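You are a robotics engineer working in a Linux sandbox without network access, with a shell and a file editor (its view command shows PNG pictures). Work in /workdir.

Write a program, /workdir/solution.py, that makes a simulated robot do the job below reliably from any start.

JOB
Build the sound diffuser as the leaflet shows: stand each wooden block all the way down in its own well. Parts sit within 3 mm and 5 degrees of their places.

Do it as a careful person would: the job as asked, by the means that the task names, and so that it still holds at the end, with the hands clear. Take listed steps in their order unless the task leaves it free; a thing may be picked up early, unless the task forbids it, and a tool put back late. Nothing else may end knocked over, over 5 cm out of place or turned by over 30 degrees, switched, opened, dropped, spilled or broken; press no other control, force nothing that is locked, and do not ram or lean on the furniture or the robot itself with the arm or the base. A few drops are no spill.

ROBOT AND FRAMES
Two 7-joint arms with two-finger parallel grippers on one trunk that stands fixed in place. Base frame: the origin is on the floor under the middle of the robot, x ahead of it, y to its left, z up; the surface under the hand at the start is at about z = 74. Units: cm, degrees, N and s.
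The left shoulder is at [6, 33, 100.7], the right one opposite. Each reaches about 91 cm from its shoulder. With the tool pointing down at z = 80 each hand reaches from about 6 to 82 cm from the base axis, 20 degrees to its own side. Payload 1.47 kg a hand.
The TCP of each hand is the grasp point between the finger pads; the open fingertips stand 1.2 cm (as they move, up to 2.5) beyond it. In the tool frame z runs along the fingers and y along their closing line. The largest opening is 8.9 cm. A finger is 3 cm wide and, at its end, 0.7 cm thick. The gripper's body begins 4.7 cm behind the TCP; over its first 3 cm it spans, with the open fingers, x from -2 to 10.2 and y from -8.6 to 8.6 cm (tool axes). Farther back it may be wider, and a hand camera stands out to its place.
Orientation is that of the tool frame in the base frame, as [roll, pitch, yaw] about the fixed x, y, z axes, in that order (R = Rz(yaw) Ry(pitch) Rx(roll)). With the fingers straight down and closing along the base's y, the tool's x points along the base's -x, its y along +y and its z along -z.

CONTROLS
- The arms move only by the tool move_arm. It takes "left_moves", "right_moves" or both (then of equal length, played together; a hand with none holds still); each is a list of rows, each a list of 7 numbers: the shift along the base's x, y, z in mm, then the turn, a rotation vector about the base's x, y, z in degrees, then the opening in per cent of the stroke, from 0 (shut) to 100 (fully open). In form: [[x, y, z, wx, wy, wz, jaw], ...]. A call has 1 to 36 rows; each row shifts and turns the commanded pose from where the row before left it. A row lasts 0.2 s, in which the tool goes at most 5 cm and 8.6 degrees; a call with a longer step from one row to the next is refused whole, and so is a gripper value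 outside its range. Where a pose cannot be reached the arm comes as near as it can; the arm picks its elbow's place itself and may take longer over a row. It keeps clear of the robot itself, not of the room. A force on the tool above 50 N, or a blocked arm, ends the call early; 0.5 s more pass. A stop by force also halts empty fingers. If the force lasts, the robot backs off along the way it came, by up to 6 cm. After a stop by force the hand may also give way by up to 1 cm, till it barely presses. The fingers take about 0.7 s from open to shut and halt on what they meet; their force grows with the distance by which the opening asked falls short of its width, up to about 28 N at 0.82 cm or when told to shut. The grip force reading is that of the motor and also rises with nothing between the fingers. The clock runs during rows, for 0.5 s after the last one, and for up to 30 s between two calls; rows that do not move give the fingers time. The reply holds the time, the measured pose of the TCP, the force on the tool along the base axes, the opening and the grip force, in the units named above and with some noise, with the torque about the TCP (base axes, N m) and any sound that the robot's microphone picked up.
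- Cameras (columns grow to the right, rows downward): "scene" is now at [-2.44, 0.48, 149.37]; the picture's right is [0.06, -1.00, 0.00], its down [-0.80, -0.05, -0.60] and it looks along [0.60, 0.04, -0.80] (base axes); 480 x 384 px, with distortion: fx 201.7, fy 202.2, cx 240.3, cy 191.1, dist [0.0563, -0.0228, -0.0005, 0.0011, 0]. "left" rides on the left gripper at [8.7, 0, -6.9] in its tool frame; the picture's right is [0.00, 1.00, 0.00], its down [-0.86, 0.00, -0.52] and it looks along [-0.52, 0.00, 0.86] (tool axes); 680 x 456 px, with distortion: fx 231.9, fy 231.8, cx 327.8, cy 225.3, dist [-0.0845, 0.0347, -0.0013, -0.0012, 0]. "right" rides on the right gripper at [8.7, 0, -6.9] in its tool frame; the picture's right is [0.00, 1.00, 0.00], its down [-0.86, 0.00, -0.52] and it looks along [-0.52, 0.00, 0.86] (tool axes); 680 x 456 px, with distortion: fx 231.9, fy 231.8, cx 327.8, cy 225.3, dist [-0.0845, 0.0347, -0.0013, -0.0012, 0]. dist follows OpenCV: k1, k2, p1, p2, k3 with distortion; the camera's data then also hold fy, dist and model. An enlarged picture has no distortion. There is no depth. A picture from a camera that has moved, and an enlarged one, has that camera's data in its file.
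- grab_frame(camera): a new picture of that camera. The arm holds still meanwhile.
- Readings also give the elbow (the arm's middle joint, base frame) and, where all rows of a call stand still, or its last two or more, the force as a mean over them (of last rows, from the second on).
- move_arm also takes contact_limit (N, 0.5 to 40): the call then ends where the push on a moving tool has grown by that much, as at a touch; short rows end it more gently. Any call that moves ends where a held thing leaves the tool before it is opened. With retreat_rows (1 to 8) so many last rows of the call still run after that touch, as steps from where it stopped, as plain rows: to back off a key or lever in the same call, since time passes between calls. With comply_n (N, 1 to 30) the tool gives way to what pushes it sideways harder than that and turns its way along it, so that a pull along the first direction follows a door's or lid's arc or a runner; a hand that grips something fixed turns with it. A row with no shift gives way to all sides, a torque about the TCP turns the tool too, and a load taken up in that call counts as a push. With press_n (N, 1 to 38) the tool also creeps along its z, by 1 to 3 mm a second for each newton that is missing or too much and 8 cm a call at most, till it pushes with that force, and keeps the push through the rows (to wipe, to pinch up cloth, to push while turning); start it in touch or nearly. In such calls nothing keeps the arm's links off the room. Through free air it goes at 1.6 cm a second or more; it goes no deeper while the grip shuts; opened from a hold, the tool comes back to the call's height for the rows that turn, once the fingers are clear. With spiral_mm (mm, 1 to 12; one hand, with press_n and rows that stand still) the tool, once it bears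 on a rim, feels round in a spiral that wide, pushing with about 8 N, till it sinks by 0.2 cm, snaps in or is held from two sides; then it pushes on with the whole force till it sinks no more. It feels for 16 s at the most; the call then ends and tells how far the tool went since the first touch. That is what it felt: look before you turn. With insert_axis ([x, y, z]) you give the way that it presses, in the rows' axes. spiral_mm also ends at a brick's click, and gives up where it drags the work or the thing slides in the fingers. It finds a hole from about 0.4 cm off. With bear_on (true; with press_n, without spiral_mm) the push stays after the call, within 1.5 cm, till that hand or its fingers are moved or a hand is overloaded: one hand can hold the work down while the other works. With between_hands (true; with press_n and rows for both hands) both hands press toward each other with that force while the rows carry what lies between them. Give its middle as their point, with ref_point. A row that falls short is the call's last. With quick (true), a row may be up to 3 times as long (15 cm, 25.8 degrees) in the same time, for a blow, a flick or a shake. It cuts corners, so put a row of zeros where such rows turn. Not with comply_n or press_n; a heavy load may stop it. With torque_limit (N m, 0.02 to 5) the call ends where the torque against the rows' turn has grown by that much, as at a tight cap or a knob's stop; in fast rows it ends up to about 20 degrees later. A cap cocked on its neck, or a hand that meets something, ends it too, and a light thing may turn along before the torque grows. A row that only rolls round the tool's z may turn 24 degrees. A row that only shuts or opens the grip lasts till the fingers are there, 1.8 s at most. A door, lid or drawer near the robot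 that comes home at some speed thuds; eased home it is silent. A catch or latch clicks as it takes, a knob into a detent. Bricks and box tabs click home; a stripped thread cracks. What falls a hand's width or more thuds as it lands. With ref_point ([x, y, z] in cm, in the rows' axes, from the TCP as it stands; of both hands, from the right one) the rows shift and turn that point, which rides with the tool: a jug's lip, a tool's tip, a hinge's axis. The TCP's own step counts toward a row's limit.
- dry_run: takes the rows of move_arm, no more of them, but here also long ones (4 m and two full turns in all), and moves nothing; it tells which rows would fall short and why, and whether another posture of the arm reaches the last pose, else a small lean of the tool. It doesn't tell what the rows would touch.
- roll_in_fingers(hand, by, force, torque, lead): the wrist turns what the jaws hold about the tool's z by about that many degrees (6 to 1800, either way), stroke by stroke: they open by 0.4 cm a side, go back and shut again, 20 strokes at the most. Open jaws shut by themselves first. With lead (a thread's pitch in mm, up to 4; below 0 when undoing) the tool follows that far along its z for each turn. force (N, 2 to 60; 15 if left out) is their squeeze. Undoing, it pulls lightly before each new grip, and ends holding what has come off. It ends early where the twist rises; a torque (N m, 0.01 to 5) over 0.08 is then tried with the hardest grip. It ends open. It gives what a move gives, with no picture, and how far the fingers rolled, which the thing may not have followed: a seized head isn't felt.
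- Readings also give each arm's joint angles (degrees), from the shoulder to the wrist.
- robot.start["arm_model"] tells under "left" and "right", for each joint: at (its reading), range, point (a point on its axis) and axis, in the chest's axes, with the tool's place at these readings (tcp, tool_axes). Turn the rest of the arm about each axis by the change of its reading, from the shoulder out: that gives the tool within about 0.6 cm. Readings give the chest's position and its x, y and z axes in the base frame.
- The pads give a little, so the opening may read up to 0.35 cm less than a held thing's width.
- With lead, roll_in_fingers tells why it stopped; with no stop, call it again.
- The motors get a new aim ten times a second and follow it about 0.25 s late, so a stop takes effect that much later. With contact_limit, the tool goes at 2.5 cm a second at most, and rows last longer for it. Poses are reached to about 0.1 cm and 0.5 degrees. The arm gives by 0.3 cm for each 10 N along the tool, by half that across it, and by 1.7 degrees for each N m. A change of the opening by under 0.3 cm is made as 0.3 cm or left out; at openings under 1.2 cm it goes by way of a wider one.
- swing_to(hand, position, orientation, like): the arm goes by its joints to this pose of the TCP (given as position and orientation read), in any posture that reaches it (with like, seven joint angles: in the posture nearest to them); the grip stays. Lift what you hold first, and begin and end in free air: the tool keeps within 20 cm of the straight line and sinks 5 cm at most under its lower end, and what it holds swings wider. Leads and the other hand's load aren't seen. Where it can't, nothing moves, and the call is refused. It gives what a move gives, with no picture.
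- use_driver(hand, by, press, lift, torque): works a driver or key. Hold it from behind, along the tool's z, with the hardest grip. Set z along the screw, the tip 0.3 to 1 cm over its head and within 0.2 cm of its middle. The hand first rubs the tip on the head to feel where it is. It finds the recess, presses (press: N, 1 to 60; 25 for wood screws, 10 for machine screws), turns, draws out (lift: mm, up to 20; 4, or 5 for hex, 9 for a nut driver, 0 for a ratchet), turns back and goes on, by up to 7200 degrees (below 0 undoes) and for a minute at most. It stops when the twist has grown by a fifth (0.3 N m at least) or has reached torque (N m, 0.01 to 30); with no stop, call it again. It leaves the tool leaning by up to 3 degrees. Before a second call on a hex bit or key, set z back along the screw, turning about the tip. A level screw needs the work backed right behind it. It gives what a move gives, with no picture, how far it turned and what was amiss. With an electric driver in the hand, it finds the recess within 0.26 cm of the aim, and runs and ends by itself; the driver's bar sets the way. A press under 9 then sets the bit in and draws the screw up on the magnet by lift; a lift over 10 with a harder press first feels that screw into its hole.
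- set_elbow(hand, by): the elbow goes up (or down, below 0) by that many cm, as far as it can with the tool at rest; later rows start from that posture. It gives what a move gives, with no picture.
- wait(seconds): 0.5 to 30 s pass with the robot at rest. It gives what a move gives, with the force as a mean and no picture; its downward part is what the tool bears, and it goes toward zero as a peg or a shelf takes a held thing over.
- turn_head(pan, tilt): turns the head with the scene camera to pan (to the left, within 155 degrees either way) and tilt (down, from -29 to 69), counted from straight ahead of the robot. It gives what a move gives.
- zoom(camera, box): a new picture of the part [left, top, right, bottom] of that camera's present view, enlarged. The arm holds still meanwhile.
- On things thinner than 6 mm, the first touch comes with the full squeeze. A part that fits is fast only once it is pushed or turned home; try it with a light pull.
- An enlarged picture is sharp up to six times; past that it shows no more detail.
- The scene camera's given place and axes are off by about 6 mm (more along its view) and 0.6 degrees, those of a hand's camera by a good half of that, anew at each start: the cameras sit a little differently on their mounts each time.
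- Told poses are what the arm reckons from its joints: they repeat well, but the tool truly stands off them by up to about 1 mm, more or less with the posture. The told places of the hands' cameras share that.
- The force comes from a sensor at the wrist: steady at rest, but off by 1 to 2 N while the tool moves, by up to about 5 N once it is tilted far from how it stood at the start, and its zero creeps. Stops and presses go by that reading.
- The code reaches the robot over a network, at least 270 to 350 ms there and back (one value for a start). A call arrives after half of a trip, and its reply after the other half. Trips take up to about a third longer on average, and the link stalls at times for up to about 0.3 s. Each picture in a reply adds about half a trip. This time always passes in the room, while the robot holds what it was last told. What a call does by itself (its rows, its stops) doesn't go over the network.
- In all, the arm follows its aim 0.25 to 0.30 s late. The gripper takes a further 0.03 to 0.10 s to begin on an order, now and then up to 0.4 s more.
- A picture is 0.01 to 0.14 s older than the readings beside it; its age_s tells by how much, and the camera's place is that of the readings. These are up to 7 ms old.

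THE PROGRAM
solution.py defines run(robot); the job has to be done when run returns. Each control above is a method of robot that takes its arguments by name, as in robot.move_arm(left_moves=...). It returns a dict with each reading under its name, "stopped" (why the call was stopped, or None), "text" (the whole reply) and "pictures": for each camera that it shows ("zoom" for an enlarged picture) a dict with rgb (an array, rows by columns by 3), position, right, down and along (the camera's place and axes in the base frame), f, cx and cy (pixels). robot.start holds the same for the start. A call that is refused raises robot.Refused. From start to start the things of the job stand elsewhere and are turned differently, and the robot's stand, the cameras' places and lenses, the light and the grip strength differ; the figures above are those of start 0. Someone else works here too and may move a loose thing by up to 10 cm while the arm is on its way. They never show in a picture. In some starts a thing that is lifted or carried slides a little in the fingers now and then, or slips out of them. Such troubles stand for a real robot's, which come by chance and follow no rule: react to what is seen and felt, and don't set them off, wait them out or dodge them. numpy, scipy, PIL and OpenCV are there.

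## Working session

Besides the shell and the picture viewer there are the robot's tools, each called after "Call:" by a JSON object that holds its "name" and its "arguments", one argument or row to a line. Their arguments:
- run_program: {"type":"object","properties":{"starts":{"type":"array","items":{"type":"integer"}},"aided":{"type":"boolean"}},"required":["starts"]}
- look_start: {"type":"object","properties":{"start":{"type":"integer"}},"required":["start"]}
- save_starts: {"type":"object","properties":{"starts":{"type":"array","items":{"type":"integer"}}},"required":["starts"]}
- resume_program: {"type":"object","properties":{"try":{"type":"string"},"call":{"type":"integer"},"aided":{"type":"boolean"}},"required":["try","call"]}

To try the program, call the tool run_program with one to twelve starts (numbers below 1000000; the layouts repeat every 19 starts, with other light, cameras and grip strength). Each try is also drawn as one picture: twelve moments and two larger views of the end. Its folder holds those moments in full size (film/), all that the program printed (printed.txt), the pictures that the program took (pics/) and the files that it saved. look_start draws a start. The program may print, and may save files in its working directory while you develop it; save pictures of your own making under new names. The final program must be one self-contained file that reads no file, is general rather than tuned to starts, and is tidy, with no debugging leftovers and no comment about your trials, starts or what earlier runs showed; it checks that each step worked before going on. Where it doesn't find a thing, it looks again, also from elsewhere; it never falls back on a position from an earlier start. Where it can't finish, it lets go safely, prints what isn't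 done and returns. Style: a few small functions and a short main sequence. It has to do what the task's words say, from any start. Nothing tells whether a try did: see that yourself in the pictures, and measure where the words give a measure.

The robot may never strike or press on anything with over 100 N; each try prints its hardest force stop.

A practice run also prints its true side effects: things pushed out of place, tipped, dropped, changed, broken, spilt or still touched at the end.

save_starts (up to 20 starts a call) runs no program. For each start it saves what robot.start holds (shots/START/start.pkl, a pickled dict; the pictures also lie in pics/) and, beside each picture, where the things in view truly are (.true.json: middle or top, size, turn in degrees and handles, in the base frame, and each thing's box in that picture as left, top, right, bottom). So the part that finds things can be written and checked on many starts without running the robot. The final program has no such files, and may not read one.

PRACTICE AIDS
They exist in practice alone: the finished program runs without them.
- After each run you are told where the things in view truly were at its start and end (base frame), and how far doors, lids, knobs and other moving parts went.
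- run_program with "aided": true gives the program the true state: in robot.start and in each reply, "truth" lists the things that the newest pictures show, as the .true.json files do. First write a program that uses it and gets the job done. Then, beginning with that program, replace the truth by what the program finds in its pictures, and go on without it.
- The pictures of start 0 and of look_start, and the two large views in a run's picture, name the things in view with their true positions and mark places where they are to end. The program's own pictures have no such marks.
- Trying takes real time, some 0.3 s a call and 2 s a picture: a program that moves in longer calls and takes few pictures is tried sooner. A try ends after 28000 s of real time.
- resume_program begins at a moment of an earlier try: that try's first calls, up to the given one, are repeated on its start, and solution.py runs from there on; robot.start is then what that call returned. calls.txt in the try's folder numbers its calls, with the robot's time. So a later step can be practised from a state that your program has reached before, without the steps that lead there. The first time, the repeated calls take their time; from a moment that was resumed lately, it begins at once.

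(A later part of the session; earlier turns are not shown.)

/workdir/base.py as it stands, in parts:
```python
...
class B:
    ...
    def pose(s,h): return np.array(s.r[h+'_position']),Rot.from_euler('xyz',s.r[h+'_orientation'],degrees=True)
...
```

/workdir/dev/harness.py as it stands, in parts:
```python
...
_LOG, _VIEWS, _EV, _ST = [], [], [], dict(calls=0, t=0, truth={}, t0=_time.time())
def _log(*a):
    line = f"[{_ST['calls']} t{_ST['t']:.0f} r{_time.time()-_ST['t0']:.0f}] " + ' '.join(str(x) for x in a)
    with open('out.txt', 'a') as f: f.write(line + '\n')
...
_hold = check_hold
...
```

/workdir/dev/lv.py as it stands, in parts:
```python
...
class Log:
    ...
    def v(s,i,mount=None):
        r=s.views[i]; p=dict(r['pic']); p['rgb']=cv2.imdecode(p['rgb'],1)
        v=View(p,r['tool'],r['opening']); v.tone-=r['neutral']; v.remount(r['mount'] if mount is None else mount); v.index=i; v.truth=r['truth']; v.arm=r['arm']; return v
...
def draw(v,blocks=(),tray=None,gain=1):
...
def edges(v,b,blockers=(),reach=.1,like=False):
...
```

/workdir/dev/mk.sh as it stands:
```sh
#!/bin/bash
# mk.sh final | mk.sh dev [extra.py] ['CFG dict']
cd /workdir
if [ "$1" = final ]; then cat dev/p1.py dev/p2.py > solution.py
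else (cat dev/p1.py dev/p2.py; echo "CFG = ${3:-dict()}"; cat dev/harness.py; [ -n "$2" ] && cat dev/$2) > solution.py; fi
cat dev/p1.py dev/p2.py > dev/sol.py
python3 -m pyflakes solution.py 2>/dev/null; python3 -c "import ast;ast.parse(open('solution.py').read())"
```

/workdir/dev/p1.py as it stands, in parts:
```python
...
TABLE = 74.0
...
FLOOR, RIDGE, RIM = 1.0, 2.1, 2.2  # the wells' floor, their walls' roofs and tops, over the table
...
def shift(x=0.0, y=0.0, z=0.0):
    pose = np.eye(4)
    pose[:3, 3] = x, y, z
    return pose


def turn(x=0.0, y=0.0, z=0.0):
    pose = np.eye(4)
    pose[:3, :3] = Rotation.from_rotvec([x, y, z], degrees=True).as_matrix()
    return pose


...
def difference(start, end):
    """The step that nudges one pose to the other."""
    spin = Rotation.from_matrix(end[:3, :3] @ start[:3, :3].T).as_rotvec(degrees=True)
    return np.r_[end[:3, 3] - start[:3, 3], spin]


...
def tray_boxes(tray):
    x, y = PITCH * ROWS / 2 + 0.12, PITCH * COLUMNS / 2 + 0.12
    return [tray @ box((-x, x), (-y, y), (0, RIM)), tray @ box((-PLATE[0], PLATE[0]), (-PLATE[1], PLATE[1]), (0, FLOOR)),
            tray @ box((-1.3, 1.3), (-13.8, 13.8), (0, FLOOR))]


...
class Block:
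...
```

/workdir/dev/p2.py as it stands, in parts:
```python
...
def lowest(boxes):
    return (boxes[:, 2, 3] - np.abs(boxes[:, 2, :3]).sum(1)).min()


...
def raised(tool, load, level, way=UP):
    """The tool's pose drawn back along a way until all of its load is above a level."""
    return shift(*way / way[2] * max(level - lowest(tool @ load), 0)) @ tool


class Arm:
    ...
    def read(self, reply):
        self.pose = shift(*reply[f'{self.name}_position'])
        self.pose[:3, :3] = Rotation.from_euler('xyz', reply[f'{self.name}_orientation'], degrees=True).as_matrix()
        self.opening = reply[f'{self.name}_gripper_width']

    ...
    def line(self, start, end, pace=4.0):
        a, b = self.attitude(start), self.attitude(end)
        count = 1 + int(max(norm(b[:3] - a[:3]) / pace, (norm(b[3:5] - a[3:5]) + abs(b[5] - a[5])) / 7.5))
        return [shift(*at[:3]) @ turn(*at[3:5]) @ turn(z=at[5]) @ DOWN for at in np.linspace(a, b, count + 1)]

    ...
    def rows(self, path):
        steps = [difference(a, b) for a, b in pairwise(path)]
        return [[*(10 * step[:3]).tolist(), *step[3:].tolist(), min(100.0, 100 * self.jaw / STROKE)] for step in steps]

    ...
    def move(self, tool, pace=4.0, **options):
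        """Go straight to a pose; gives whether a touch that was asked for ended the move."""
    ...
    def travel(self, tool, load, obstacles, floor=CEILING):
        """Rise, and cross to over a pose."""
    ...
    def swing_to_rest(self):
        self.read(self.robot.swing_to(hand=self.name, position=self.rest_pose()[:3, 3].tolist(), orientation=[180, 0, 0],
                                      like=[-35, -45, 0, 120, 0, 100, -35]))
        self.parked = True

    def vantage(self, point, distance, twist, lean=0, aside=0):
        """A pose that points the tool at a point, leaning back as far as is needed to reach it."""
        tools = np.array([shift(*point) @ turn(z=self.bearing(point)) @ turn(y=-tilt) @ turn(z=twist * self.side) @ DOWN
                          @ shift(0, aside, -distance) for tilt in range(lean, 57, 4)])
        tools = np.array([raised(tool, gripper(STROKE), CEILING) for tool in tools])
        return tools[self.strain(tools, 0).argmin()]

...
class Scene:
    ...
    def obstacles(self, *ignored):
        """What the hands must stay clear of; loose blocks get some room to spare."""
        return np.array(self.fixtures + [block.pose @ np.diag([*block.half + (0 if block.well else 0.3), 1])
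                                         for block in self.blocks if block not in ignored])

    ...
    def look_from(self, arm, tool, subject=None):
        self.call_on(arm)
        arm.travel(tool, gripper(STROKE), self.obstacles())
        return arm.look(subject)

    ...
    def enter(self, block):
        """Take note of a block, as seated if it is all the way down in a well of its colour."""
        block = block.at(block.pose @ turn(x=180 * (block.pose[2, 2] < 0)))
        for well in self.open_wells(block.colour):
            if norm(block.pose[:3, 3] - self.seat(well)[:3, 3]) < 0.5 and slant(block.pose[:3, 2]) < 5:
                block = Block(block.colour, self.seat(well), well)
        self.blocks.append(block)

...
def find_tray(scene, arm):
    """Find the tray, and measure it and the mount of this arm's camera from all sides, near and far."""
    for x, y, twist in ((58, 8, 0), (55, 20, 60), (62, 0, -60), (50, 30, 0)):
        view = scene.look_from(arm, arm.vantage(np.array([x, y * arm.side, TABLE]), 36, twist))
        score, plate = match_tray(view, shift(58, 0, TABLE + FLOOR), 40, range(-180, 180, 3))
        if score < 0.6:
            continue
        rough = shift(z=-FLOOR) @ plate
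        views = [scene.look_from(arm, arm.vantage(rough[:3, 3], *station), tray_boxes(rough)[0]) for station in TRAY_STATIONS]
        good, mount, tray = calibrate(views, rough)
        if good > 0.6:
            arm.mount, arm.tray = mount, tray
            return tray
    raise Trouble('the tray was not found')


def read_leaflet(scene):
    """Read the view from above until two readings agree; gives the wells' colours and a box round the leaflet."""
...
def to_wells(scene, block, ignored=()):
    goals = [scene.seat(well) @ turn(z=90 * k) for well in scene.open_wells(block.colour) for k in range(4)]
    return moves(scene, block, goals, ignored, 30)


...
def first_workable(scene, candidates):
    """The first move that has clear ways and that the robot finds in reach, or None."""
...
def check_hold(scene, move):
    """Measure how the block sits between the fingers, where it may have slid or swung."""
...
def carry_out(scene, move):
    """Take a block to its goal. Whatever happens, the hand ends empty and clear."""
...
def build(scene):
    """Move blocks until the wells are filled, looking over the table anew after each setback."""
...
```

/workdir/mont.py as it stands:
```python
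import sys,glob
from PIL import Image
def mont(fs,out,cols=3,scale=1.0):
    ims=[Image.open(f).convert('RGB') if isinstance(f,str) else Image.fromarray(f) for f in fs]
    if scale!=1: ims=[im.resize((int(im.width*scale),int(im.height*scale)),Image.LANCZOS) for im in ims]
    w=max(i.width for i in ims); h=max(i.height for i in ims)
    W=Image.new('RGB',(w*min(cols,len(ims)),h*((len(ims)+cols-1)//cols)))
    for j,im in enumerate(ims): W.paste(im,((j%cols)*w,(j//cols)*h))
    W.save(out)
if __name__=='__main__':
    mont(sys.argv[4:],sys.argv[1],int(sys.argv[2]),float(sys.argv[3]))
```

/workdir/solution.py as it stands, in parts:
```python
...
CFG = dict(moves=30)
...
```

View /workdir/runs/010_start0/film.png

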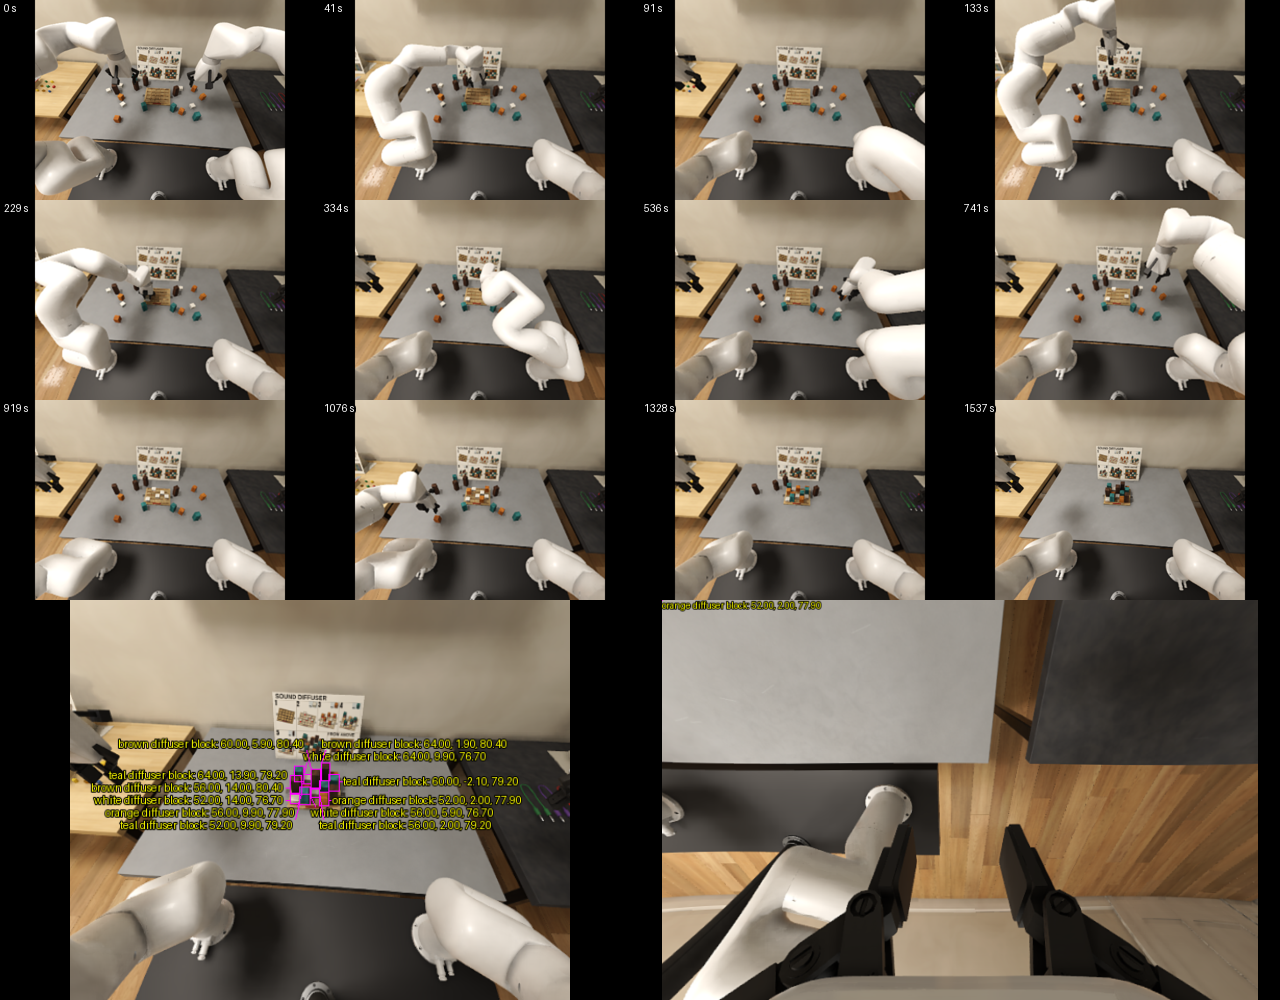

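```bash
cd /workdir; cut -c1-190 runs/010_start0/out.txt | grep -v '  mv \|^\[[^]]*\]      ' | sed 's/^\[\([0-9]*\) t[0-9]* /[\1 /' | head -75
```

```text
[4 r7] match_tray v 0 0.96 [58.2  5.8 75. ] 0.3s
[18 r26] calibrate [1, 2, 3, 4, 5, 6, 7] 0.97 [-0.15 -0.04  0.1  -0.09 -0.21 -0.08] [57.97  6.08 74.  ] yaw -0.02 0.3s
[22 r32] match_tray v 8 0.87 [58.8  5.6 75. ] 0.3s
[36 r50] calibrate [9, 10, 11, 12, 13, 14, 15] 0.87 [-0.37 -0.48  0.64  0.18 -0.17  0.08] [58.03  5.97 74.  ] yaw -0.11 0.2s
[40 r58] print v 16 0.65 [82.77 -5.24 80.28] [-0.02  1.    0.  ] 0.4s
[41 r59] print v 17 0.7 [82.52 -5.15 80.35] [-0.02  1.    0.  ] 0.4s
[41 r59] cells twoboo-bwtbowtwwt-ob
[45 r66] print v 18 0.67 [82.76 -5.3  80.28] [0. 1. 0.] 0.4s
[46 r67] print v 19 0.72 [82.59 -5.39 80.26] [0.02 1.   0.  ] 0.4s
[46 r67] cells twoboo-bwtbowtwwt-ob
[70 r109] search brown 4 -> 4 [20, 21, 22, 23, 24, 25, 26, 27, 28, 29] 8.2s
[70 r114] search teal 4 -> 4 [20, 21, 22, 23, 24, 25, 26, 27, 28, 29] 4.8s
[70 r125] search orange 5 -> 5 [20, 21, 22, 23, 24, 25, 26, 27, 28, 29] 11.3s
[70 r141] search white 5 -> 4 [20, 21, 22, 23, 24, 25, 26, 27, 28, 29] 15.7s
[70 r141] survey done 17 seated 0 40.6s
[73 r161] MOVE 1 left white [67.79 42.19 75.5 ] slant 0 yaw -98 -> [52.01 14.03 76.5 ] slant 0 tilts 0 0 grip [0.   0.   2.62] 0.1s
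[78 r171]   pre 0.78 [-0.   -0.   -1.06] v 30 err [-0.11  0.08  0.  ]
[81 r177]   hold True 0.75 14 [-0.02 -0.05  0.19] v 31 togo [  0.04  -0.13 -12.01  -0.2   -0.01   0.08] err [-0.08  0.11  0.01]
[85 r188]   hold True 0.75 14 [-0.01 -0.02  0.34] v 32 togo [-0.04  0.03 -0.26 -0.    0.33 -0.22] err [0.01 0.05 0.06]
[109 r239] search white 1 -> 0 [33, 34, 35, 36, 37, 38, 39, 40, 41, 42] 13.3s
[109 r239] survey done 17 seated 1 17.2s
[110 r247] MOVE 2 right white [ 48.72 -23.88  75.5 ] slant 0 yaw 24 -> [55.99 -1.97 76.5 ] slant 0 tilts 0 0 grip [0.   0.   2.62] 0.0s
[115 r255]   pre 0.82 [-0.07  0.02 -0.41] v 43 err [-0.06 -0.17  0.  ]
[118 r261]   hold True 0.74 14 [-0.02  0.05 -0.84] v 44 togo [-0.01 -0.18 -4.95 -0.1  -0.64 -0.11] err [-0.08 -0.05 -0.15]
[122 r268]   hold True 0.76 14 [ 0.   -0.03  0.17] v 45 togo [-0.04  0.1  -0.91  0.1   0.33 -0.01] err [-0.05 -0.03 -0.09]
[122 r268]   set_down FAILED
[125 r272]   hold True 0.73 14 [-0.03  0.02 -0.19] v 46 togo [ 0.   -0.05 -5.01  0.1  -0.26 -0.01] err [-0.09 -0.08 -0.09]
[129 r280]   hold True 0.74 14 [ 0.02 -0.01  0.23] v 47 togo [ 0.01 -0.02 -0.87 -0.3   0.28 -0.01] err [-0.1  -0.01 -0.13]
[129 r280]   set_down FAILED
[132 r284]   hold True 0.73 14 [-0.   -0.01 -0.11] v 48 togo [ 0.06 -0.03 -4.92  0.2   0.16 -0.  ] err [-0.04 -0.09 -0.08]
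[136 r291]   hold True 0.76 14 [ 0.03 -0.01  0.09] v 49 togo [ 0.02 -0.   -0.85  0.2   0.15 -0.01] err [-0.01 -0.02 -0.05]
[136 r291]   set_down FAILED
[141 r302] TROUBLE in carry_out the white block would not go down
[165 r352] search white 2 -> 1 [50, 51, 52, 53, 54, 55, 56, 57, 58, 59] 14.2s
[171 r369] inspect white [ 48.76 -23.76  75.5 ] slant 0 yaw -67 => 0.74 white [ 48.71 -23.78  75.5 ] slant 0 yaw -67 err [-0.09 -0.08  0.  ] [0.74 0.37 0.35] [60, 61, 62]
[171 r369] survey done 17 seated 1 18.3s
[172 r369] MOVE 3 right white [ 48.71 -23.78  75.5 ] slant 0 yaw -67 -> [55.99 -1.97 76.5 ] slant 0 tilts 0 0 grip [0.   0.   2.62] 0.0s
[177 r378]   pre 0.81 [0.01 0.02 0.2 ] v 63 err [4.23 4.44 0.  ]
[179 r380] TROUBLE in carry_out the fingers missed the white block
[203 r429] search white 2 -> 1 [64, 65, 66, 67, 68, 69, 70, 71, 72, 73] 13.2s
[209 r444] inspect white [ 44.48 -28.2   75.5 ] slant 0 yaw -153 => 0.72 white [ 44.39 -28.25  75.5 ] slant 0 yaw -152 err [-0.11 -0.05  0.  ] [0.72 0.4  0.3 ] [74, 75, 76]
[209 r444] survey done 17 seated 1 17.3s
[210 r445] MOVE 4 right white [ 44.39 -28.25  75.5 ] slant 0 yaw -152 -> [55.99 -1.97 76.5 ] slant 0 tilts 0 0 grip [0.   0.   2.62] 0.0s
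[215 r453]   pre 0.84 [0.05 0.01 0.22] v 77 err [-0.06 -0.14  0.  ]
[218 r459]   hold True 0.77 14 [-0.03  0.1  -0.48] v 78 togo [ 0.01 -0.1  -7.87 -0.1  -0.68 -0.01] err [-0.1  -0.02 -0.13]
[222 r467]   hold True 0.74 14 [ 0.02 -0.   -0.05] v 79 togo [-0.01 -0.05 -0.9  -0.   -0.04 -0.01] err [-0.08 -0.08 -0.1 ]
[222 r467]   set_down FAILED
[225 r471]   hold True 0.75 14 [0.03 0.01 0.04] v 80 togo [-0.03  0.01 -5.    0.    0.01 -0.01] err [-0.06 -0.03 -0.1 ]
[229 r479]   hold True 0.77 14 [-0.05  0.02 -0.08] v 81 togo [ 0.06  0.07 -0.1  -0.   -0.08 -0.01] err [-0.05  0.   -0.1 ]
[255 r529] search white 1 -> 0 [82, 83, 84, 85, 86, 87, 88, 89, 90, 91] 13.4s
[255 r529] survey done 17 seated 2 17.3s
[258 r541] MOVE 5 left white [46.17 34.23 75.5 ] slant 0 yaw -36 -> [64.   10.02 76.5 ] slant 0 tilts 0 0 grip [0.   0.   2.62] 0.0s
[263 r548]   pre 0.83 [ 0.01  0.01 -1.17] v 92 err [-0.02  0.04  0.  ]
[266 r553]   hold True 0.73 14 [-0.03 -0.02 -0.13] v 93 togo [ 0.05 -0.09 -4.96  0.1   0.27  0.38] err [-0.08  0.07  0.06]
[270 r559]   hold True 0.77 14 [0.02 0.01 0.02] v 94 togo [-0.03  0.03 -0.24 -0.    0.09 -0.12] err [-0.    0.14  0.04]
[294 r608] search white 1 -> 0 [95, 96, 97, 98, 99, 100, 101, 102, 103, 104] 14.8s
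[294 r608] survey done 17 seated 3 18.7s
[295 r617] MOVE 6 right white [ 68.29 -15.32  75.5 ] slant 0 yaw 178 -> [59.99  2.02 76.5 ] slant 0 tilts 0 0 grip [0.   0.   2.62] 0.0s
[300 r625]   pre 0.79 [0.03 0.08 0.22] v 105 err [-0.08 -0.04  0.  ]
[303 r630]   hold True 0.8 14 [ 0.03 -0.02  0.45] v 106 togo [ -0.03  -0.11 -12.    -0.1    0.35  -0.01] err [-0.05  0.08  0.  ]
[307 r640]   hold True 0.8 14 [ 0.02 -0.    0.02] v 107 togo [-0.02 -0.03 -0.27  0.2   0.07 -0.01] err [0.04 0.1  0.07]
[333 r687] search white 1 -> 1 [108, 109, 110, 111, 112, 113, 114, 115, 116, 117] 8.0s
[341 r704] inspect white [60.52 51.41 75.5 ] slant 0 yaw -55 => 0.59 white [60.51 51.4  75.5 ] slant 0 yaw -55 err [-0.09  0.1   0.  ] [0.59 0.39 0.37] [118, 119, 120]
[341 r704] survey done 18 seated 4 12.1s
[342 r704] MOVE 7 left white [60.51 51.4  75.5 ] slant 0 yaw -55 -> [56.    6.03 76.5 ] slant 0 tilts 0 0 grip [0.   0.   2.62] 0.0s
[347 r712]   pre 0.74 [ 0.   -0.05  0.34] v 121 err [-0.09  0.05  0.  ]
[350 r719]   hold True 0.82 14 [ 0.03 -0.11  0.16] v 122 togo [ -0.01  -0.06 -12.14  -0.1    0.36   0.18] err [-0.02  0.04  0.04]
[354 r729]   hold True 0.81 14 [ 0.   -0.    0.12] v 123 togo [-0.04  0.06 -0.25  0.1   0.19 -0.12] err [0.01 0.12 0.05]
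[359 r735] MOVE 8 right orange [ 58.19 -33.57  76.75] slant 0 yaw 31 -> [51.99  2.03 77.75] slant 0 tilts 0 0 grip [0.   0.   2.62] 0.1s
[364 r742]   pre 0.84 [ 0.   0.1 -0.7] v 124 err [-0.11  0.03 -0.05]
[367 r747]   hold True 0.78 14 [-0.04 -0.04  0.06] v 125 togo [ 0.08 -0.16 -5.03  0.1   0.06  0.29] err [-0.06  0.04 -0.02]
[371 r753]   hold True 0.7 14 [0.01 0.   0.02] v 126 togo [ 0.01 -0.03 -0.95  0.    0.08 -0.11] err [ 0.01  0.11 -0.  ]
[371 r753]   set_down FAILED
[374 r756]   hold True 0.78 14 [-0.03 -0.01 -0.07] v 127 togo [ 0.02 -0.04 -5.03 -0.4   0.01  0.39] err [ 0.    0.03 -0.02]
[378 r763]   hold True 0.7 14 [0.03 0.03 0.16] v 128 togo [-0.03 -0.   -1.    0.1   0.07 -0.11] err [-0.05  0.08  0.05]
```

```bash
cd /workdir
grep -B2 "hold" runs/010_start0/out.txt | grep -A1 "stopped in" | grep -v '^--' | sed 's/^\[[^]]*\]//; s/q \[.*//; s/hold True.*togo/togo/' | paste - - | cut -c1-200 | head -50; grep -c FAILED runs/010_start0/out.txt; tail -1 runs/010_start0/out.txt
```

```text
   mv left [52.05, 13.97, 79.31] [180.0, 0.2, 0.2] F [-0.1, -0.1, 0.2] w 3.58 	   togo [-0.04  0.03 -0.26 -0.    0.33 -0.22] err [0.01 0.05 0.06]
   mv right [56.02, -2.25, 80.05] [179.9, -1.0, -0.1] F [-0.4, -0.2, 0.2] w 3.58 	   togo [-0.04  0.1  -0.91  0.1   0.33 -0.01] err [-0.05 -0.03 -0.09]
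   mv right [55.98, -2.12, 80.03] [-179.7, -0.9, -0.1] F [-0.1, 0.1, -0.2] w 3.58 	   togo [ 0.01 -0.02 -0.87 -0.3   0.28 -0.01] err [-0.1  -0.01 -0.13]
   mv right [55.95, -2.11, 79.99] [179.8, -0.8, -0.1] F [-0.6, 0.5, -0.2] w 3.58 	   togo [ 0.02 -0.   -0.85  0.2   0.15 -0.01] err [-0.01 -0.02 -0.05]
   mv right [56.01, -2.12, 80.11] [-180.0, -0.5, -0.1] F [-0.5, 0.2, -0.1] w 3.58 	   togo [-0.01 -0.05 -0.9  -0.   -0.04 -0.01] err [-0.08 -0.08 -0.1 ]
   mv right [55.96, -2.2, 79.34] [-180.0, -0.5, -0.1] F [-0.4, 0.3, 0.7] w 3.58 	   togo [ 0.06  0.07 -0.1  -0.   -0.08 -0.01] err [-0.05  0.   -0.1 ]
   mv left [64.0, 9.99, 79.35] [-180.0, -0.2, 0.1] F [-0.9, 0.3, 1.5] w 3.58 	   togo [-0.03  0.03 -0.24 -0.    0.09 -0.12] err [-0.    0.14  0.04]
   mv right [60.02, 1.9, 79.36] [179.8, 0.4, -0.1] F [-0.6, 0.8, 0.4] w 3.58 	   togo [-0.02 -0.03 -0.27  0.2   0.07 -0.01] err [0.04 0.1  0.07]
   mv left [55.98, 5.94, 79.26] [179.9, 0.1, 0.1] F [-0.7, 0.5, 0.5] w 3.58 	   togo [-0.04  0.06 -0.25  0.1   0.19 -0.12] err [0.01 0.12 0.05]
   mv right [52.05, 1.89, 81.28] [180.0, 0.0, 0.0] F [-0.5, 0.4, -0.5] w 3.58 	   togo [ 0.01 -0.03 -0.95  0.    0.08 -0.11] err [ 0.01  0.11 -0.  ]
   mv right [52.1, 1.89, 81.36] [179.9, 0.1, 0.0] F [-1.0, 0.6, -0.4] w 3.58 	   togo [-0.03 -0.   -1.    0.1   0.07 -0.11] err [-0.05  0.08  0.05]
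   mv right [52.06, 1.95, 80.54] [-180.0, 0.0, 0.0] F [-0.6, 0.3, 0.3] w 3.58 	   togo [-0.   -0.04 -0.24  0.    0.2  -0.11] err [ 0.02  0.03 -0.01]
   mv right [64.07, -2.19, 81.4] [179.8, 0.5, 89.8] F [-0.5, 1.3, 0.1] w 3.58 	   togo [-0.03 -0.05 -0.98  0.14  0.2   0.09] err [-0.05  0.11  0.03]
   mv right [64.05, -2.2, 81.32] [-179.9, 0.1, 89.9] F [-0.3, 0.7, -0.4] w 3.58 	   togo [-0.01 -0.03 -0.95 -0.23 -0.1  -0.01] err [ 0.03  0.09 -0.  ]
   mv right [64.04, -2.19, 80.62] [-179.9, 0.4, 90.0] F [-0.7, 0.6, -0.1] w 3.58 	   togo [-0.   -0.06 -0.25 -0.03 -0.1  -0.11] err [0.02 0.12 0.  ]
   mv left [59.9, 13.94, 80.55] [-179.8, 0.0, 0.0] F [-0.6, 0.6, 0.6] w 3.58 	   togo [-0.04  0.06 -0.27 -0.2   0.11 -0.02] err [0.01 0.12 0.02]
   mv left [56.03, 10.08, 79.65] [179.9, -0.3, -89.8] F [-1.0, 0.7, 1.1] w 3.58 	   togo [-0.    0.05 -0.23  0.19 -0.1  -0.22] err [-0.03  0.13 -0.02]
   mv left [64.07, 6.09, 81.32] [179.8, -0.3, -90.0] F [-1.0, 0.3, -0.1] w 3.58 	   togo [-0.02 -0.04 -0.99 -0.25 -0.2  -0.02] err [-0.11  0.12  0.04]
   mv left [64.06, 6.04, 80.6] [179.9, -0.3, -89.9] F [-0.8, 0.8, 0.7] w 3.58 	   togo [-0.04  0.02 -0.26  0.13 -0.1  -0.12] err [0.   0.15 0.01]
   mv right [59.93, -2.07, 83.81] [-179.9, -0.1, -0.3] F [-0.4, 0.6, -0.7] w 3.58 	   togo [-0.03 -0.1  -0.94 -0.1   0.03  0.19] err [0.04 0.07 0.04]
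   mv right [59.99, -2.13, 83.87] [-180.0, 0.0, 0.2] F [-0.5, 0.4, -0.5] w 3.58 	   togo [-0.02 -0.01 -0.94  0.   -0.1  -0.31] err [-0.06  0.08  0.04]
   mv right [59.93, -2.12, 83.11] [-179.9, -0.2, -0.3] F [-0.5, 0.7, 0.4] w 3.58 	   togo [-0.01 -0.05 -0.23 -0.1   0.13  0.19] err [0.02 0.12 0.03]
   mv left [63.64, 13.96, 83.06] [180.0, -9.1, -0.1] F [-0.6, 0.9, 0.8] w 3.58 	   togo [ 0.04  0.06 -0.25 -0.   -0.12  0.08] err [-0.07  0.11  0.05]
   mv left [56.02, 2.03, 83.07] [180.0, -0.1, 0.2] F [-0.7, 0.5, 0.2] w 3.58 	   togo [-0.04 -0.02 -0.24 -0.    0.11 -0.22] err [0.01 0.1  0.04]
   mv right [52.09, 9.91, 83.04] [180.0, -0.1, -0.2] F [-0.5, 0.1, 0.6] w 3.58 	   togo [-0.02 -0.06 -0.23  0.    0.14  0.09] err [0.05 0.04 0.03]
   mv left [56.02, 13.96, 86.33] [179.9, 0.4, -0.2] F [-0.7, 0.1, -0.4] w 3.58 	   togo [-0.1   0.05 -0.98  0.1   0.04  0.18] err [-0.03  0.03  0.03]
   mv left [56.03, 13.95, 86.34] [179.9, 0.4, -0.3] F [-0.8, 0.4, 0.7] w 3.58 	   togo [-0.08  0.04 -0.97  0.1  -0.23  0.28] err [-0.05  0.04  0.02]
   mv left [56.0, 13.94, 85.6] [-179.8, 0.2, 0.0] F [-1.0, 0.7, 1.2] w 3.58 	   togo [-0.03  0.03 -0.26 -0.2   0.04 -0.02] err [-0.    0.04  0.01]
   mv left [59.96, 5.95, 82.93] [-179.7, 0.0, 0.0] F [-0.4, 0.3, -0.4] w 3.58 	   togo [-0.    0.07 -0.97 -0.3   0.05 -0.02] err [ 3.97 -8.    0.82]
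   mv left [59.99, 5.95, 82.21] [179.9, 0.2, 0.0] F [-0.7, 0.5, 0.6] w 3.58 	   togo [-0.22  0.02 -0.3   0.1   0.29 -0.02] err [ 4.19 -7.94  0.15]
   mv left [59.95, 5.96, 82.2] [180.0, 0.3, 0.0] F [-0.6, 0.5, 0.9] w 3.58 	   togo [-0.09  0.03 -0.22  0.    0.45 -0.02] err [ 4.05 -7.96  0.07]
   mv left [64.04, 2.06, 82.14] [-180.0, -0.3, -89.9] F [-1.2, 0.8, 1.1] w 3.58 	   togo [-0.02  0.05 -0.24  0.17  0.   -0.12] err [-0.02  0.13 -0.01]
15
[647 t1536 r1207] END 0 unfilled; setbacks 2 moves 20 cpu 178
```

```bash
cd /workdir; sed -i 's/^FLOOR, RIDGE, RIM = 1.0, 2.1, 2.2 .*/DECK, FLOOR, RIDGE, RIM = 1.0, 1.2, 2.1, 2.2  # heights of the base plate, the wells'"'"' floor, their walls'"'"' roofs and tops/' dev/p1.py
python3 - <<'E'
s=open('/workdir/dev/p2.py').read()
s=s.replace("shift(58, 0, TABLE + FLOOR)","shift(58, 0, TABLE + DECK)").replace("rough = shift(z=-FLOOR) @ plate","rough = shift(z=-DECK) @ plate")
open('/workdir/dev/p2.py','w').write(s)
E
cat > dev/x_insert.py <<'E'
_set_down = set_down
def _raw(arm, rows, **k):
    r = arm.robot.r.move_arm(**{arm.name + '_moves': rows}, **k); arm.read(r); return r
def set_down(scene, move):
    arm = move.arm; goal = arm.tray @ inv(scene.tray) @ move.goal
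    arm.travel(goal @ move.grip, move.load, scene.obstacles(move.block), TABLE + 3)
    level = lowest(arm.pose @ move.load)
    check_hold(scene, move); arm.move(raised(goal @ move.grip, move.load, level)); arm.move(shift(z=1.5) @ goal @ move.grip, 1)
    for method in CFG['methods']:
        for off in ((.1, 0), (0, .1), (-.2, 0), (0, -.2), (.2, .2), (-.3, .1)):
            g0 = move.grip; tool = shift(*off) @ goal @ move.grip
            arm.move(shift(z=1.8) @ tool, 1); arm.move(shift(z=1.4) @ tool, .3); p0 = arm.pose; t0 = _ST['t']
            down = arm.rows(arm.line(arm.pose, shift(z=-.4) @ tool, .2)); still = [[0] * 6 + [0]]
            if method == 'A': r = _raw(arm, down, contact_limit=20)
            if method == 'B': r = _raw(arm, down, contact_limit=15, comply_n=1.5)
            if method == 'C': r = _raw(arm, down, contact_limit=8); r = _raw(arm, still * 12, press_n=10, comply_n=1.5, insert_axis=[0, 0, -1]) if CFG.get('axis') else _raw(arm, still * 12, press_n=10, comply_n=1.5)
            if method == 'D': r = _raw(arm, down, contact_limit=5); r = _raw(arm, still * 3, press_n=12, spiral_mm=4, insert_axis=[0, 0, -1])
            end = difference(goal @ move.grip, arm.pose); F = r[arm.name + '_contact_force']
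            _log('EXP', move.block.colour, method, off, 'end', end, 'F', F, 'dt %.1f' % (r['t'] - t0), (r['stopped'] or '')[:60].replace('stopped in row', ''), r['text'][:330].replace('\n', ' ') if method == 'D' and off[0] in (.1, -.3) else '')
            arm.move(shift(z=1.9 - end[2]) @ arm.pose, .5)
            _hold(scene, move); _log('EXP      slid', difference(inv(g0), inv(move.grip))[[0, 2, 4]])
    return _set_down(scene, move) or _set_down(scene, move) or True
def experiment(robot):
    scene = Scene(robot)
    for arm in scene.arms: arm.swing_to_rest()
    scene.tray = scene.arms[1].tray = find_tray(scene, scene.arms[0]); scene.fixtures += tray_boxes(scene.tray)
    scene.plan, scene.leaflet = read_leaflet(scene); scene.fixtures.append(scene.leaflet)
    scene.look_from(scene.arms[0], scene.arms[0].vantage(np.array([55, 25, TABLE]), 40, 0))
    for t in _ST['truth']:
        if 'block' in t['name']: scene.enter(Block(t['name'].split()[0], shift(*t['centre']) @ turn(z=t['yaw'])))
    for colour in ('white', 'brown'):
        b = max((b for b in scene.blocks if b.colour == colour), key=lambda b: b.pose[1, 3])
        carry_out(scene, first_workable(scene, (m for m in to_wells(scene, b) if m.arm.name == 'left')))
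E
dev/mk.sh dev x_insert.py "dict(methods='ABCD')"
```

```text
(no output)
```

Call:
{"name": "run_program", "arguments": {
  "starts": [0],
  "aided": true
}}

```text
start 0: the program ran to its end; ended at 740 s after 335 calls; force stops 0; side effects: none; picture: runs/011_start0/film.png
truly, at the start (base frame, cm): white diffuser block middle [68.4, -15.2, 75.5], turned -91.0 degrees; white diffuser block middle [67.9, 42.1, 75.5], turned -99.0 degrees; white diffuser block middle [46.2, 34.1, 75.5], turned 143.0 degrees; white diffuser block middle [60.6, 51.3, 75.5], turned -55.0 degrees; white diffuser block middle [48.8, -23.8, 75.5], turned 114.0 degrees; orange diffuser block middle [42.1, -14.2, 76.7], turned -119.0 degrees; orange diffuser block middle [58.3, -33.5, 76.7], turned 31.0 degrees; orange diffuser block middle [67.6, -27.4, 76.7], turned -126.0 degrees; orange diffuser block middle [32.2, 33.9, 76.7], turned 177.0 degrees; orange diffuser block middle [52.8, 37.2, 76.7], turned -18.0 degrees; teal diffuser block middle [75.7, 29.7, 78.0], turned -164.0 degrees; teal diffuser block middle [37.8, -24.9, 78.0], turned 14.0 degrees; teal diffuser block middle [44.3, -7.6, 78.0], turned 142.0 degrees; teal diffuser block middle [43.7, 15.5, 78.0], turned 29.0 degrees; brown diffuser block middle [71.7, 18.4, 79.2], turned 68.0 degrees; brown diffuser block middle [59.4, 43.2, 79.2], turned -72.0 degrees
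truly, at the end (base frame, cm): white diffuser block middle [68.4, -15.2, 75.5], turned -91.0 degrees; white diffuser block middle [67.9, 42.1, 75.5], turned -99.0 degrees; white diffuser block middle [46.2, 34.1, 75.5], turned 143.0 degrees; white diffuser block middle [52.0, 14.0, 76.7], turned -90.0 degrees; white diffuser block middle [48.8, -23.8, 75.5], turned 114.0 degrees; orange diffuser block middle [42.1, -14.2, 76.7], turned -119.0 degrees; orange diffuser block middle [58.3, -33.5, 76.7], turned 31.0 degrees; orange diffuser block middle [67.6, -27.4, 76.7], turned -126.0 degrees; orange diffuser block middle [32.2, 33.9, 76.7], turned 177.0 degrees; orange diffuser block middle [52.8, 37.2, 76.7], turned -18.0 degrees; teal diffuser block middle [75.7, 29.7, 78.0], turned -164.0 degrees; teal diffuser block middle [37.8, -24.9, 78.0], turned 14.0 degrees; teal diffuser block middle [44.3, -7.6, 78.0], turned 142.0 degrees; teal diffuser block middle [43.7, 15.5, 78.0], turned 29.0 degrees; brown diffuser block middle [71.7, 18.4, 79.2], turned 68.0 degrees; brown diffuser block middle [56.0, 13.9, 80.4], turned -90.0 degrees
```

```bash
cd /workdir; grep 'EXP' runs/011_start0/out.txt | sed 's/^\[[^]]*\] EXP//' | paste - - | sed 's/  */ /g; s/(left hand): the force on the tool//' | cut -c1-470; tail -3 runs/011_start0/out.txt | cut -c1-200
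```

```text
 white A (0.1, 0) end [ 0.11 0. 0.83 0. -0.01 0.09] F [-0.2, -0.3, 0.1] dt 2.6 9  changed 	 slid [-0.02 -0.01 0.99]
 white A (0, 0.1) end [ 0.04 0.04 0.03 0.1 -0.1 -0.01] F [-2.9, 0.0, 8.5] dt 2.7 	 slid [-0.01 -0. 0.02]
 white A (-0.2, 0) end [-0.06 -0.01 0.05 0.1 -0.12 -0.01] F [-0.2, 2.0, 8.7] dt 2.7 	 slid [ 0.03 -0.01 -0.04]
 white A (0, -0.2) end [ 0.09 -0.11 0.86 0.1 0.02 0.08] F [-0.9, 1.9, 1.5] dt 2.8 10  changed 	 slid [-0.03 0.02 0.02]
 white A (0.2, 0.2) end [ 0.14 0.11 0.89 0.1 -0.1 -0.01] F [-1.5, -0.6, 1.1] dt 2.5 8  changed 	 slid [0.02 0. 0.01]
 white A (-0.3, 0.1) end [-0.05 0.06 0.03 -0.3 -0.31 -0.01] F [1.8, -0.4, 8.4] dt 2.9 	 slid [ 0.01 -0.03 0.01]
 white B (0.1, 0) end [-0.01 0.03 0.05 0.1 -0.01 -0.02] F [-1.7, -0.1, 9.0] dt 2.8 	 slid [-0.01 -0.03 0.14]
 white B (0, 0.1) end [ 0.03 0.04 0.05 0.1 -0.05 -0.02] F [0.0, 0.0, 0.5] dt 3.1 10  changed 	 slid [-0.02 0. 0.03]
 white B (-0.2, 0) end [-0. -0.06 0.04 0.1 -0.18 -0.02] F [-2.0, 2.8, 11.1] dt 2.9 	 slid [ 0.02 -0.01 0.06]
 white B (0, -0.2) end [ 0.03 -0.03 0.76 -0. 0.06 0.19] F [-0.4, 0.4, 0.0] dt 2.5 9  changed 	 slid [-0.05 0.04 -0.07]
 white B (0.2, 0.2) end [ 0.19 0.19 0.93 0.3 -0.07 -0.22] F [-0.4, -0.1, 0.2] dt 2.3 8  changed 	 slid [ 0.03 -0.04 0.04]
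 white B (-0.3, 0.1) end [-0.05 0.02 0.04 -0. -0.11 -0.21] F [-0.8, 0.4, 7.0] dt 2.9 	 slid [ 0.03 -0.01 0.09]
 white C (0.1, 0) end [ 0.02 0.03 0.04 -0.2 -0.21 -0.01] F [-0.4, -0.1, 10.7] dt 5.3 	 slid [-0.02 -0.02 -0.17]
 white C (0, 0.1) end [ 0.05 0.05 0.06 -0.1 -0.04 -0.01] F [-0.9, -0.5, 8.3] dt 6.4 	 slid [-0.02 0.02 0.07]
 white C (-0.2, 0) end [-0.06 -0. 0.04 0.1 -0.11 -0.12] F [-0.1, -0.2, 9.5] dt 6.3 	 slid [0.02 0.01 0.03]
 white C (0, -0.2) end [-0.03 -0.01 0.02 -0.1 -0.14 -0.11] F [0.8, -0.1, 8.5] dt 5.4 	 slid [ 0.02 -0.05 -0.08]
 white C (0.2, 0.2) end [ 0.08 0.03 0.82 -0.1 -0.36 -0.11] F [-1.3, -1.3, 9.4] dt 5.4 	 slid [-0.04 0.02 0.09]
 white C (-0.3, 0.1) end [-0.04 -0. 0.03 -0.1 -0.15 -0.11] F [0.6, -1.1, 9.7] dt 6.6 	 slid [ 0.04 -0.02 -0.06]
 white D (0.1, 0) end [-0. -0.14 0.05 1.2 -0.1 -0.64] F [-1.9, 4.2, 8.3] dt 20.0 t: 305.4 left_position: [51.98, 13.89, 78.85] left_orientation: [-178.8, 1.5, -0.6] left_contact_force: [-1.9, 4.2, 8.3] left_mean force: [-0.94, 0.29, 7.76] left_wrist_torque: [-0.05, -0.12, 0.04] left_gripper_width: 3.58 left_grasp_force: 27.7 left_joint angles: [-1.4, 24.0, 24.9, 119.7, -16.0, 41.2, 33.4] left_elbow: [22.3, 3	 slid [-0.02 -0.04 -0.1 ]
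 white D (0, 0.1) end [-0.07 -0.03 0.01 0.5 -0.89 0.08] F [-0.1, 0.5, -0.1] dt 16.8 3 (left hand): it sank and bears again, or is 	 slid [-0.03 -0.02 -0.91]
 white D (-0.2, 0) end [-0. -0.03 -0. -0. -0.08 -0.61] F [-0.7, 1.5, 12.0] dt 20.4 	 slid [ 0.03 -0.04 -0.02]
 white D (0, -0.2) end [ 0.02 -0.05 0.02 0.2 0.04 -0.31] F [-0.5, 0.2, 0.4] dt 6.2 3 (left hand): it sank and bears again, or is 	 slid [-0.03 -0.05 0.01]
 white D (0.2, 0.2) end [-0.01 0.05 0.06 0.2 0.13 -0.01] F [-0.7, 0.2, 0.9] dt 6.6 3 (left hand): it sank and bears again, or is 	 slid [-0.03 0.03 -0.12]
 white D (-0.3, 0.1) end [ 0.01 -0.08 0.01 0.8 -0.26 -0.42] F [0.9, 6.7, 4.0] dt 20.5 t: 407.3 left_position: [52.03, 13.91, 78.69] left_orientation: [-179.2, 0.2, -0.4] left_contact_force: [0.9, 6.7, 4.0] left_mean force: [-0.6, 0.57, 7.61] left_wrist_torque: [0.07, -0.09, 0.23] left_gripper_width: 3.58 left_grasp_force: 28.0 left_joint angles: [2.6, 22.9, 20.5, 121.1, -13.7, 38.7, 32.0] left_elbow: [21.81, 30.3	 slid [-0.02 -0.04 0.12]
 brown A (0.1, 0) end [ 0.07 -0.04 0.68 0.2 0.24 -0.11] F [-1.7, 0.4, 0.3] dt 2.8 9  changed 	 slid [-0.12 -0.07 1.73]
 brown A (0, 0.1) end [ 0.02 0.04 0.02 0.1 0.21 -0.01] F [-3.4, -0.6, 7.6] dt 2.9 	 slid [0. 0.02 0.15]
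 brown A (-0.2, 0) end [-0.1 0.03 0.03 -0.1 -0.44 -0.11] F [0.4, 0.7, 8.7] dt 2.9 	 slid [-0.02 -0.04 0.19]
 brown A (0, -0.2) end [ 0.1 -0.07 0.83 0.1 0.17 0.09] F [-1.4, 1.8, 1.4] dt 2.9 10  changed 	 slid [ 0.03 0.03 -0.11]
 brown A (0.2, 0.2) end [ 0.16 0.15 0.88 0. -0.22 0.09] F [-0.9, 0.3, -0.2] dt 2.6 9  changed 	 slid [-0.04 0. 0.02]
 brown A (-0.3, 0.1) end [-0.09 0.03 0.02 0. -0.04 -0.01] F [0.8, -0.6, 6.1] dt 2.7 	 slid [ 0.07 -0.05 0.23]
 brown B (0.1, 0) end [ 0.01 0.02 0.06 0.2 0.03 -0.01] F [-0.4, -0.7, 5.7] dt 2.7 	 slid [-0.06 -0.03 0.07]
 brown B (0, 0.1) end [ 0. 0.04 0.08 0.1 0.16 -0.01] F [-2.2, -0.4, 6.1] dt 2.7 	 slid [-0. 0.06 0.17]
 brown B (-0.2, 0) end [-0.04 -0.03 0.02 0. -0.01 -0.01] F [-2.8, 1.2, 8.5] dt 2.7 	 slid [ 0.02 -0.04 -0.06]
 brown B (0, -0.2) end [ 0.01 -0.11 0.06 0.3 -0.15 -0.02] F [-1.5, 3.0, 6.9] dt 2.8 	 slid [ 0. -0.01 -0.11]
 brown B (0.2, 0.2) end [ 0.14 0.06 0.88 -0.1 0.26 -0.01] F [-0.4, 0.0, 0.0] dt 2.5 8  changed 	 slid [-0.01 0.02 0.11]
 brown B (-0.3, 0.1) end [-0.06 0.02 0.07 0. -0.15 -0.01] F [-0.3, 0.9, 6.3] dt 2.9 	 slid [ 0.02 -0.04 0.18]
 brown C (0.1, 0) end [-0.02 0.04 0.08 -0. -0.03 -0.41] F [0.6, 0.1, 7.5] dt 5.4 	 slid [0.01 0.04 0.2 ]
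 brown C (0, 0.1) end [ 0.08 0.01 0.04 0.1 -0.03 -0.01] F [-2.3, -0.1, 9.9] dt 6.0 	 slid [-0.02 0.01 0.12]
 brown C (-0.2, 0) end [-0.03 -0.02 0.03 -0. 0.25 -0.01] F [-0.1, 0.9, 8.4] dt 6.3 	 slid [ 0.02 -0.01 0.64]
 brown C (0, -0.2) end [-0.05 -0.01 0.03 0.1 -0.19 -0.02] F [0.1, 1.4, 8.3] dt 5.6 	 slid [ 0.01 -0.03 -0.03]
 brown C (0.2, 0.2) end [ 0.02 0.01 0.07 0. 0.04 -0.11] F [-1.4, -0.3, 8.4] dt 5.5 	 slid [-0.02 -0. 0.2 ]
 brown C (-0.3, 0.1) end [-0.01 -0.01 0.06 0. -0.06 0.49] F [-1.6, 0.0, 10.0] dt 6.0 	 slid [-0.01 0.01 0.06]
 brown D (0.1, 0) end [ 0.04 -0.03 0.04 0.5 -0.02 0.17] F [-0.7, 0.5, 1.2] dt 5.2 3 (left hand): it sank and bears again, or is t: 631.9 left_position: [56.0, 13.97, 82.02] left_orientation: [-179.5, 1.9, 0.2] left_contact_force: [-0.7, 0.5, 1.2] left_mean force: [-2.9, 0.88, 6.57] left_wrist_torque: [-0.06, -0.03, 0.01] left_gripper_width: 3.58 left_grasp_force: 28.1 left_joint angles: [5.9, 25.1, 16.2, 109.9, -8.8, 48.2, 27.0] left_elbow: [22.81, 29.81	 slid [ 0. 
 brown D (0, 0.1) end [-0.12 -0.14 0.01 0.71 -2.28 0.48] F [6.4, -2.4, 3.6] dt 20.3 	 slid [ 0. -0.05 0.75]
 brown D (-0.2, 0) end [-0.06 -0. 0.04 0. -0.24 0.69] F [1.4, 0.1, 7.8] dt 20.6 	 slid [-0.02 -0.01 0.67]
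 brown D (0, -0.2) end [-0.02 -0.05 0.05 0. 0.09 -0.31] F [-1.0, 0.4, 1.1] dt 5.4 3 (left hand): it sank and bears again, or is 	 slid [ 0.03 0.01 -0.29]
 brown D (0.2, 0.2) end [ 0.05 -0.02 0.02 -0. 0.08 0.09] F [-0.6, -0.1, 0.9] dt 5.3 3 (left hand): it sank and bears again, or is 	 slid [ 0.01 -0.04 -0.1 ]
 brown D (-0.3, 0.1) end [ 0.1 -0. 0.05 0. 0.78 -0.51] F [0.2, 0.3, 0.5] dt 5.5 3 (left hand): it sank and bears again, or is t: 720.5 left_position: [56.05, 14.01, 81.94] left_orientation: [-180.0, 3.5, -0.5] left_contact_force: [0.2, 0.3, 0.5] left_mean force: [0.8, 0.54, 6.07] left_wrist_torque: [-0.06, -0.14, 0.01] left_gripper_width: 3.58 left_grasp_force: 28.4 left_joint angles: [7.4, 25.9, 14.4, 108.3, -6.6, 50.1, 24.3] left_elbow: [23.1, 29.5, 	 slid [-0.01 
[260 t735 r561]   mv left [55.95, 13.94, 81.92] [179.9, 2.6, 0.0] F [-0.6, 0.5, 0.8] w 3.58 q [  8  25  14 110  -7  48  25] stopped in row 13 (left hand): the force on the tool changed by as much as w
[261 t735 r562]   hold True 0.7 14 [-0.   -0.01  0.05] v 70 togo [-0.01  0.03 -0.05  0.1   0.09  0.01] err [-0.02  0.15 -0.  ]
[263 t740 r565] END 16 unfilled; setbacks 0 moves None cpu 28
```

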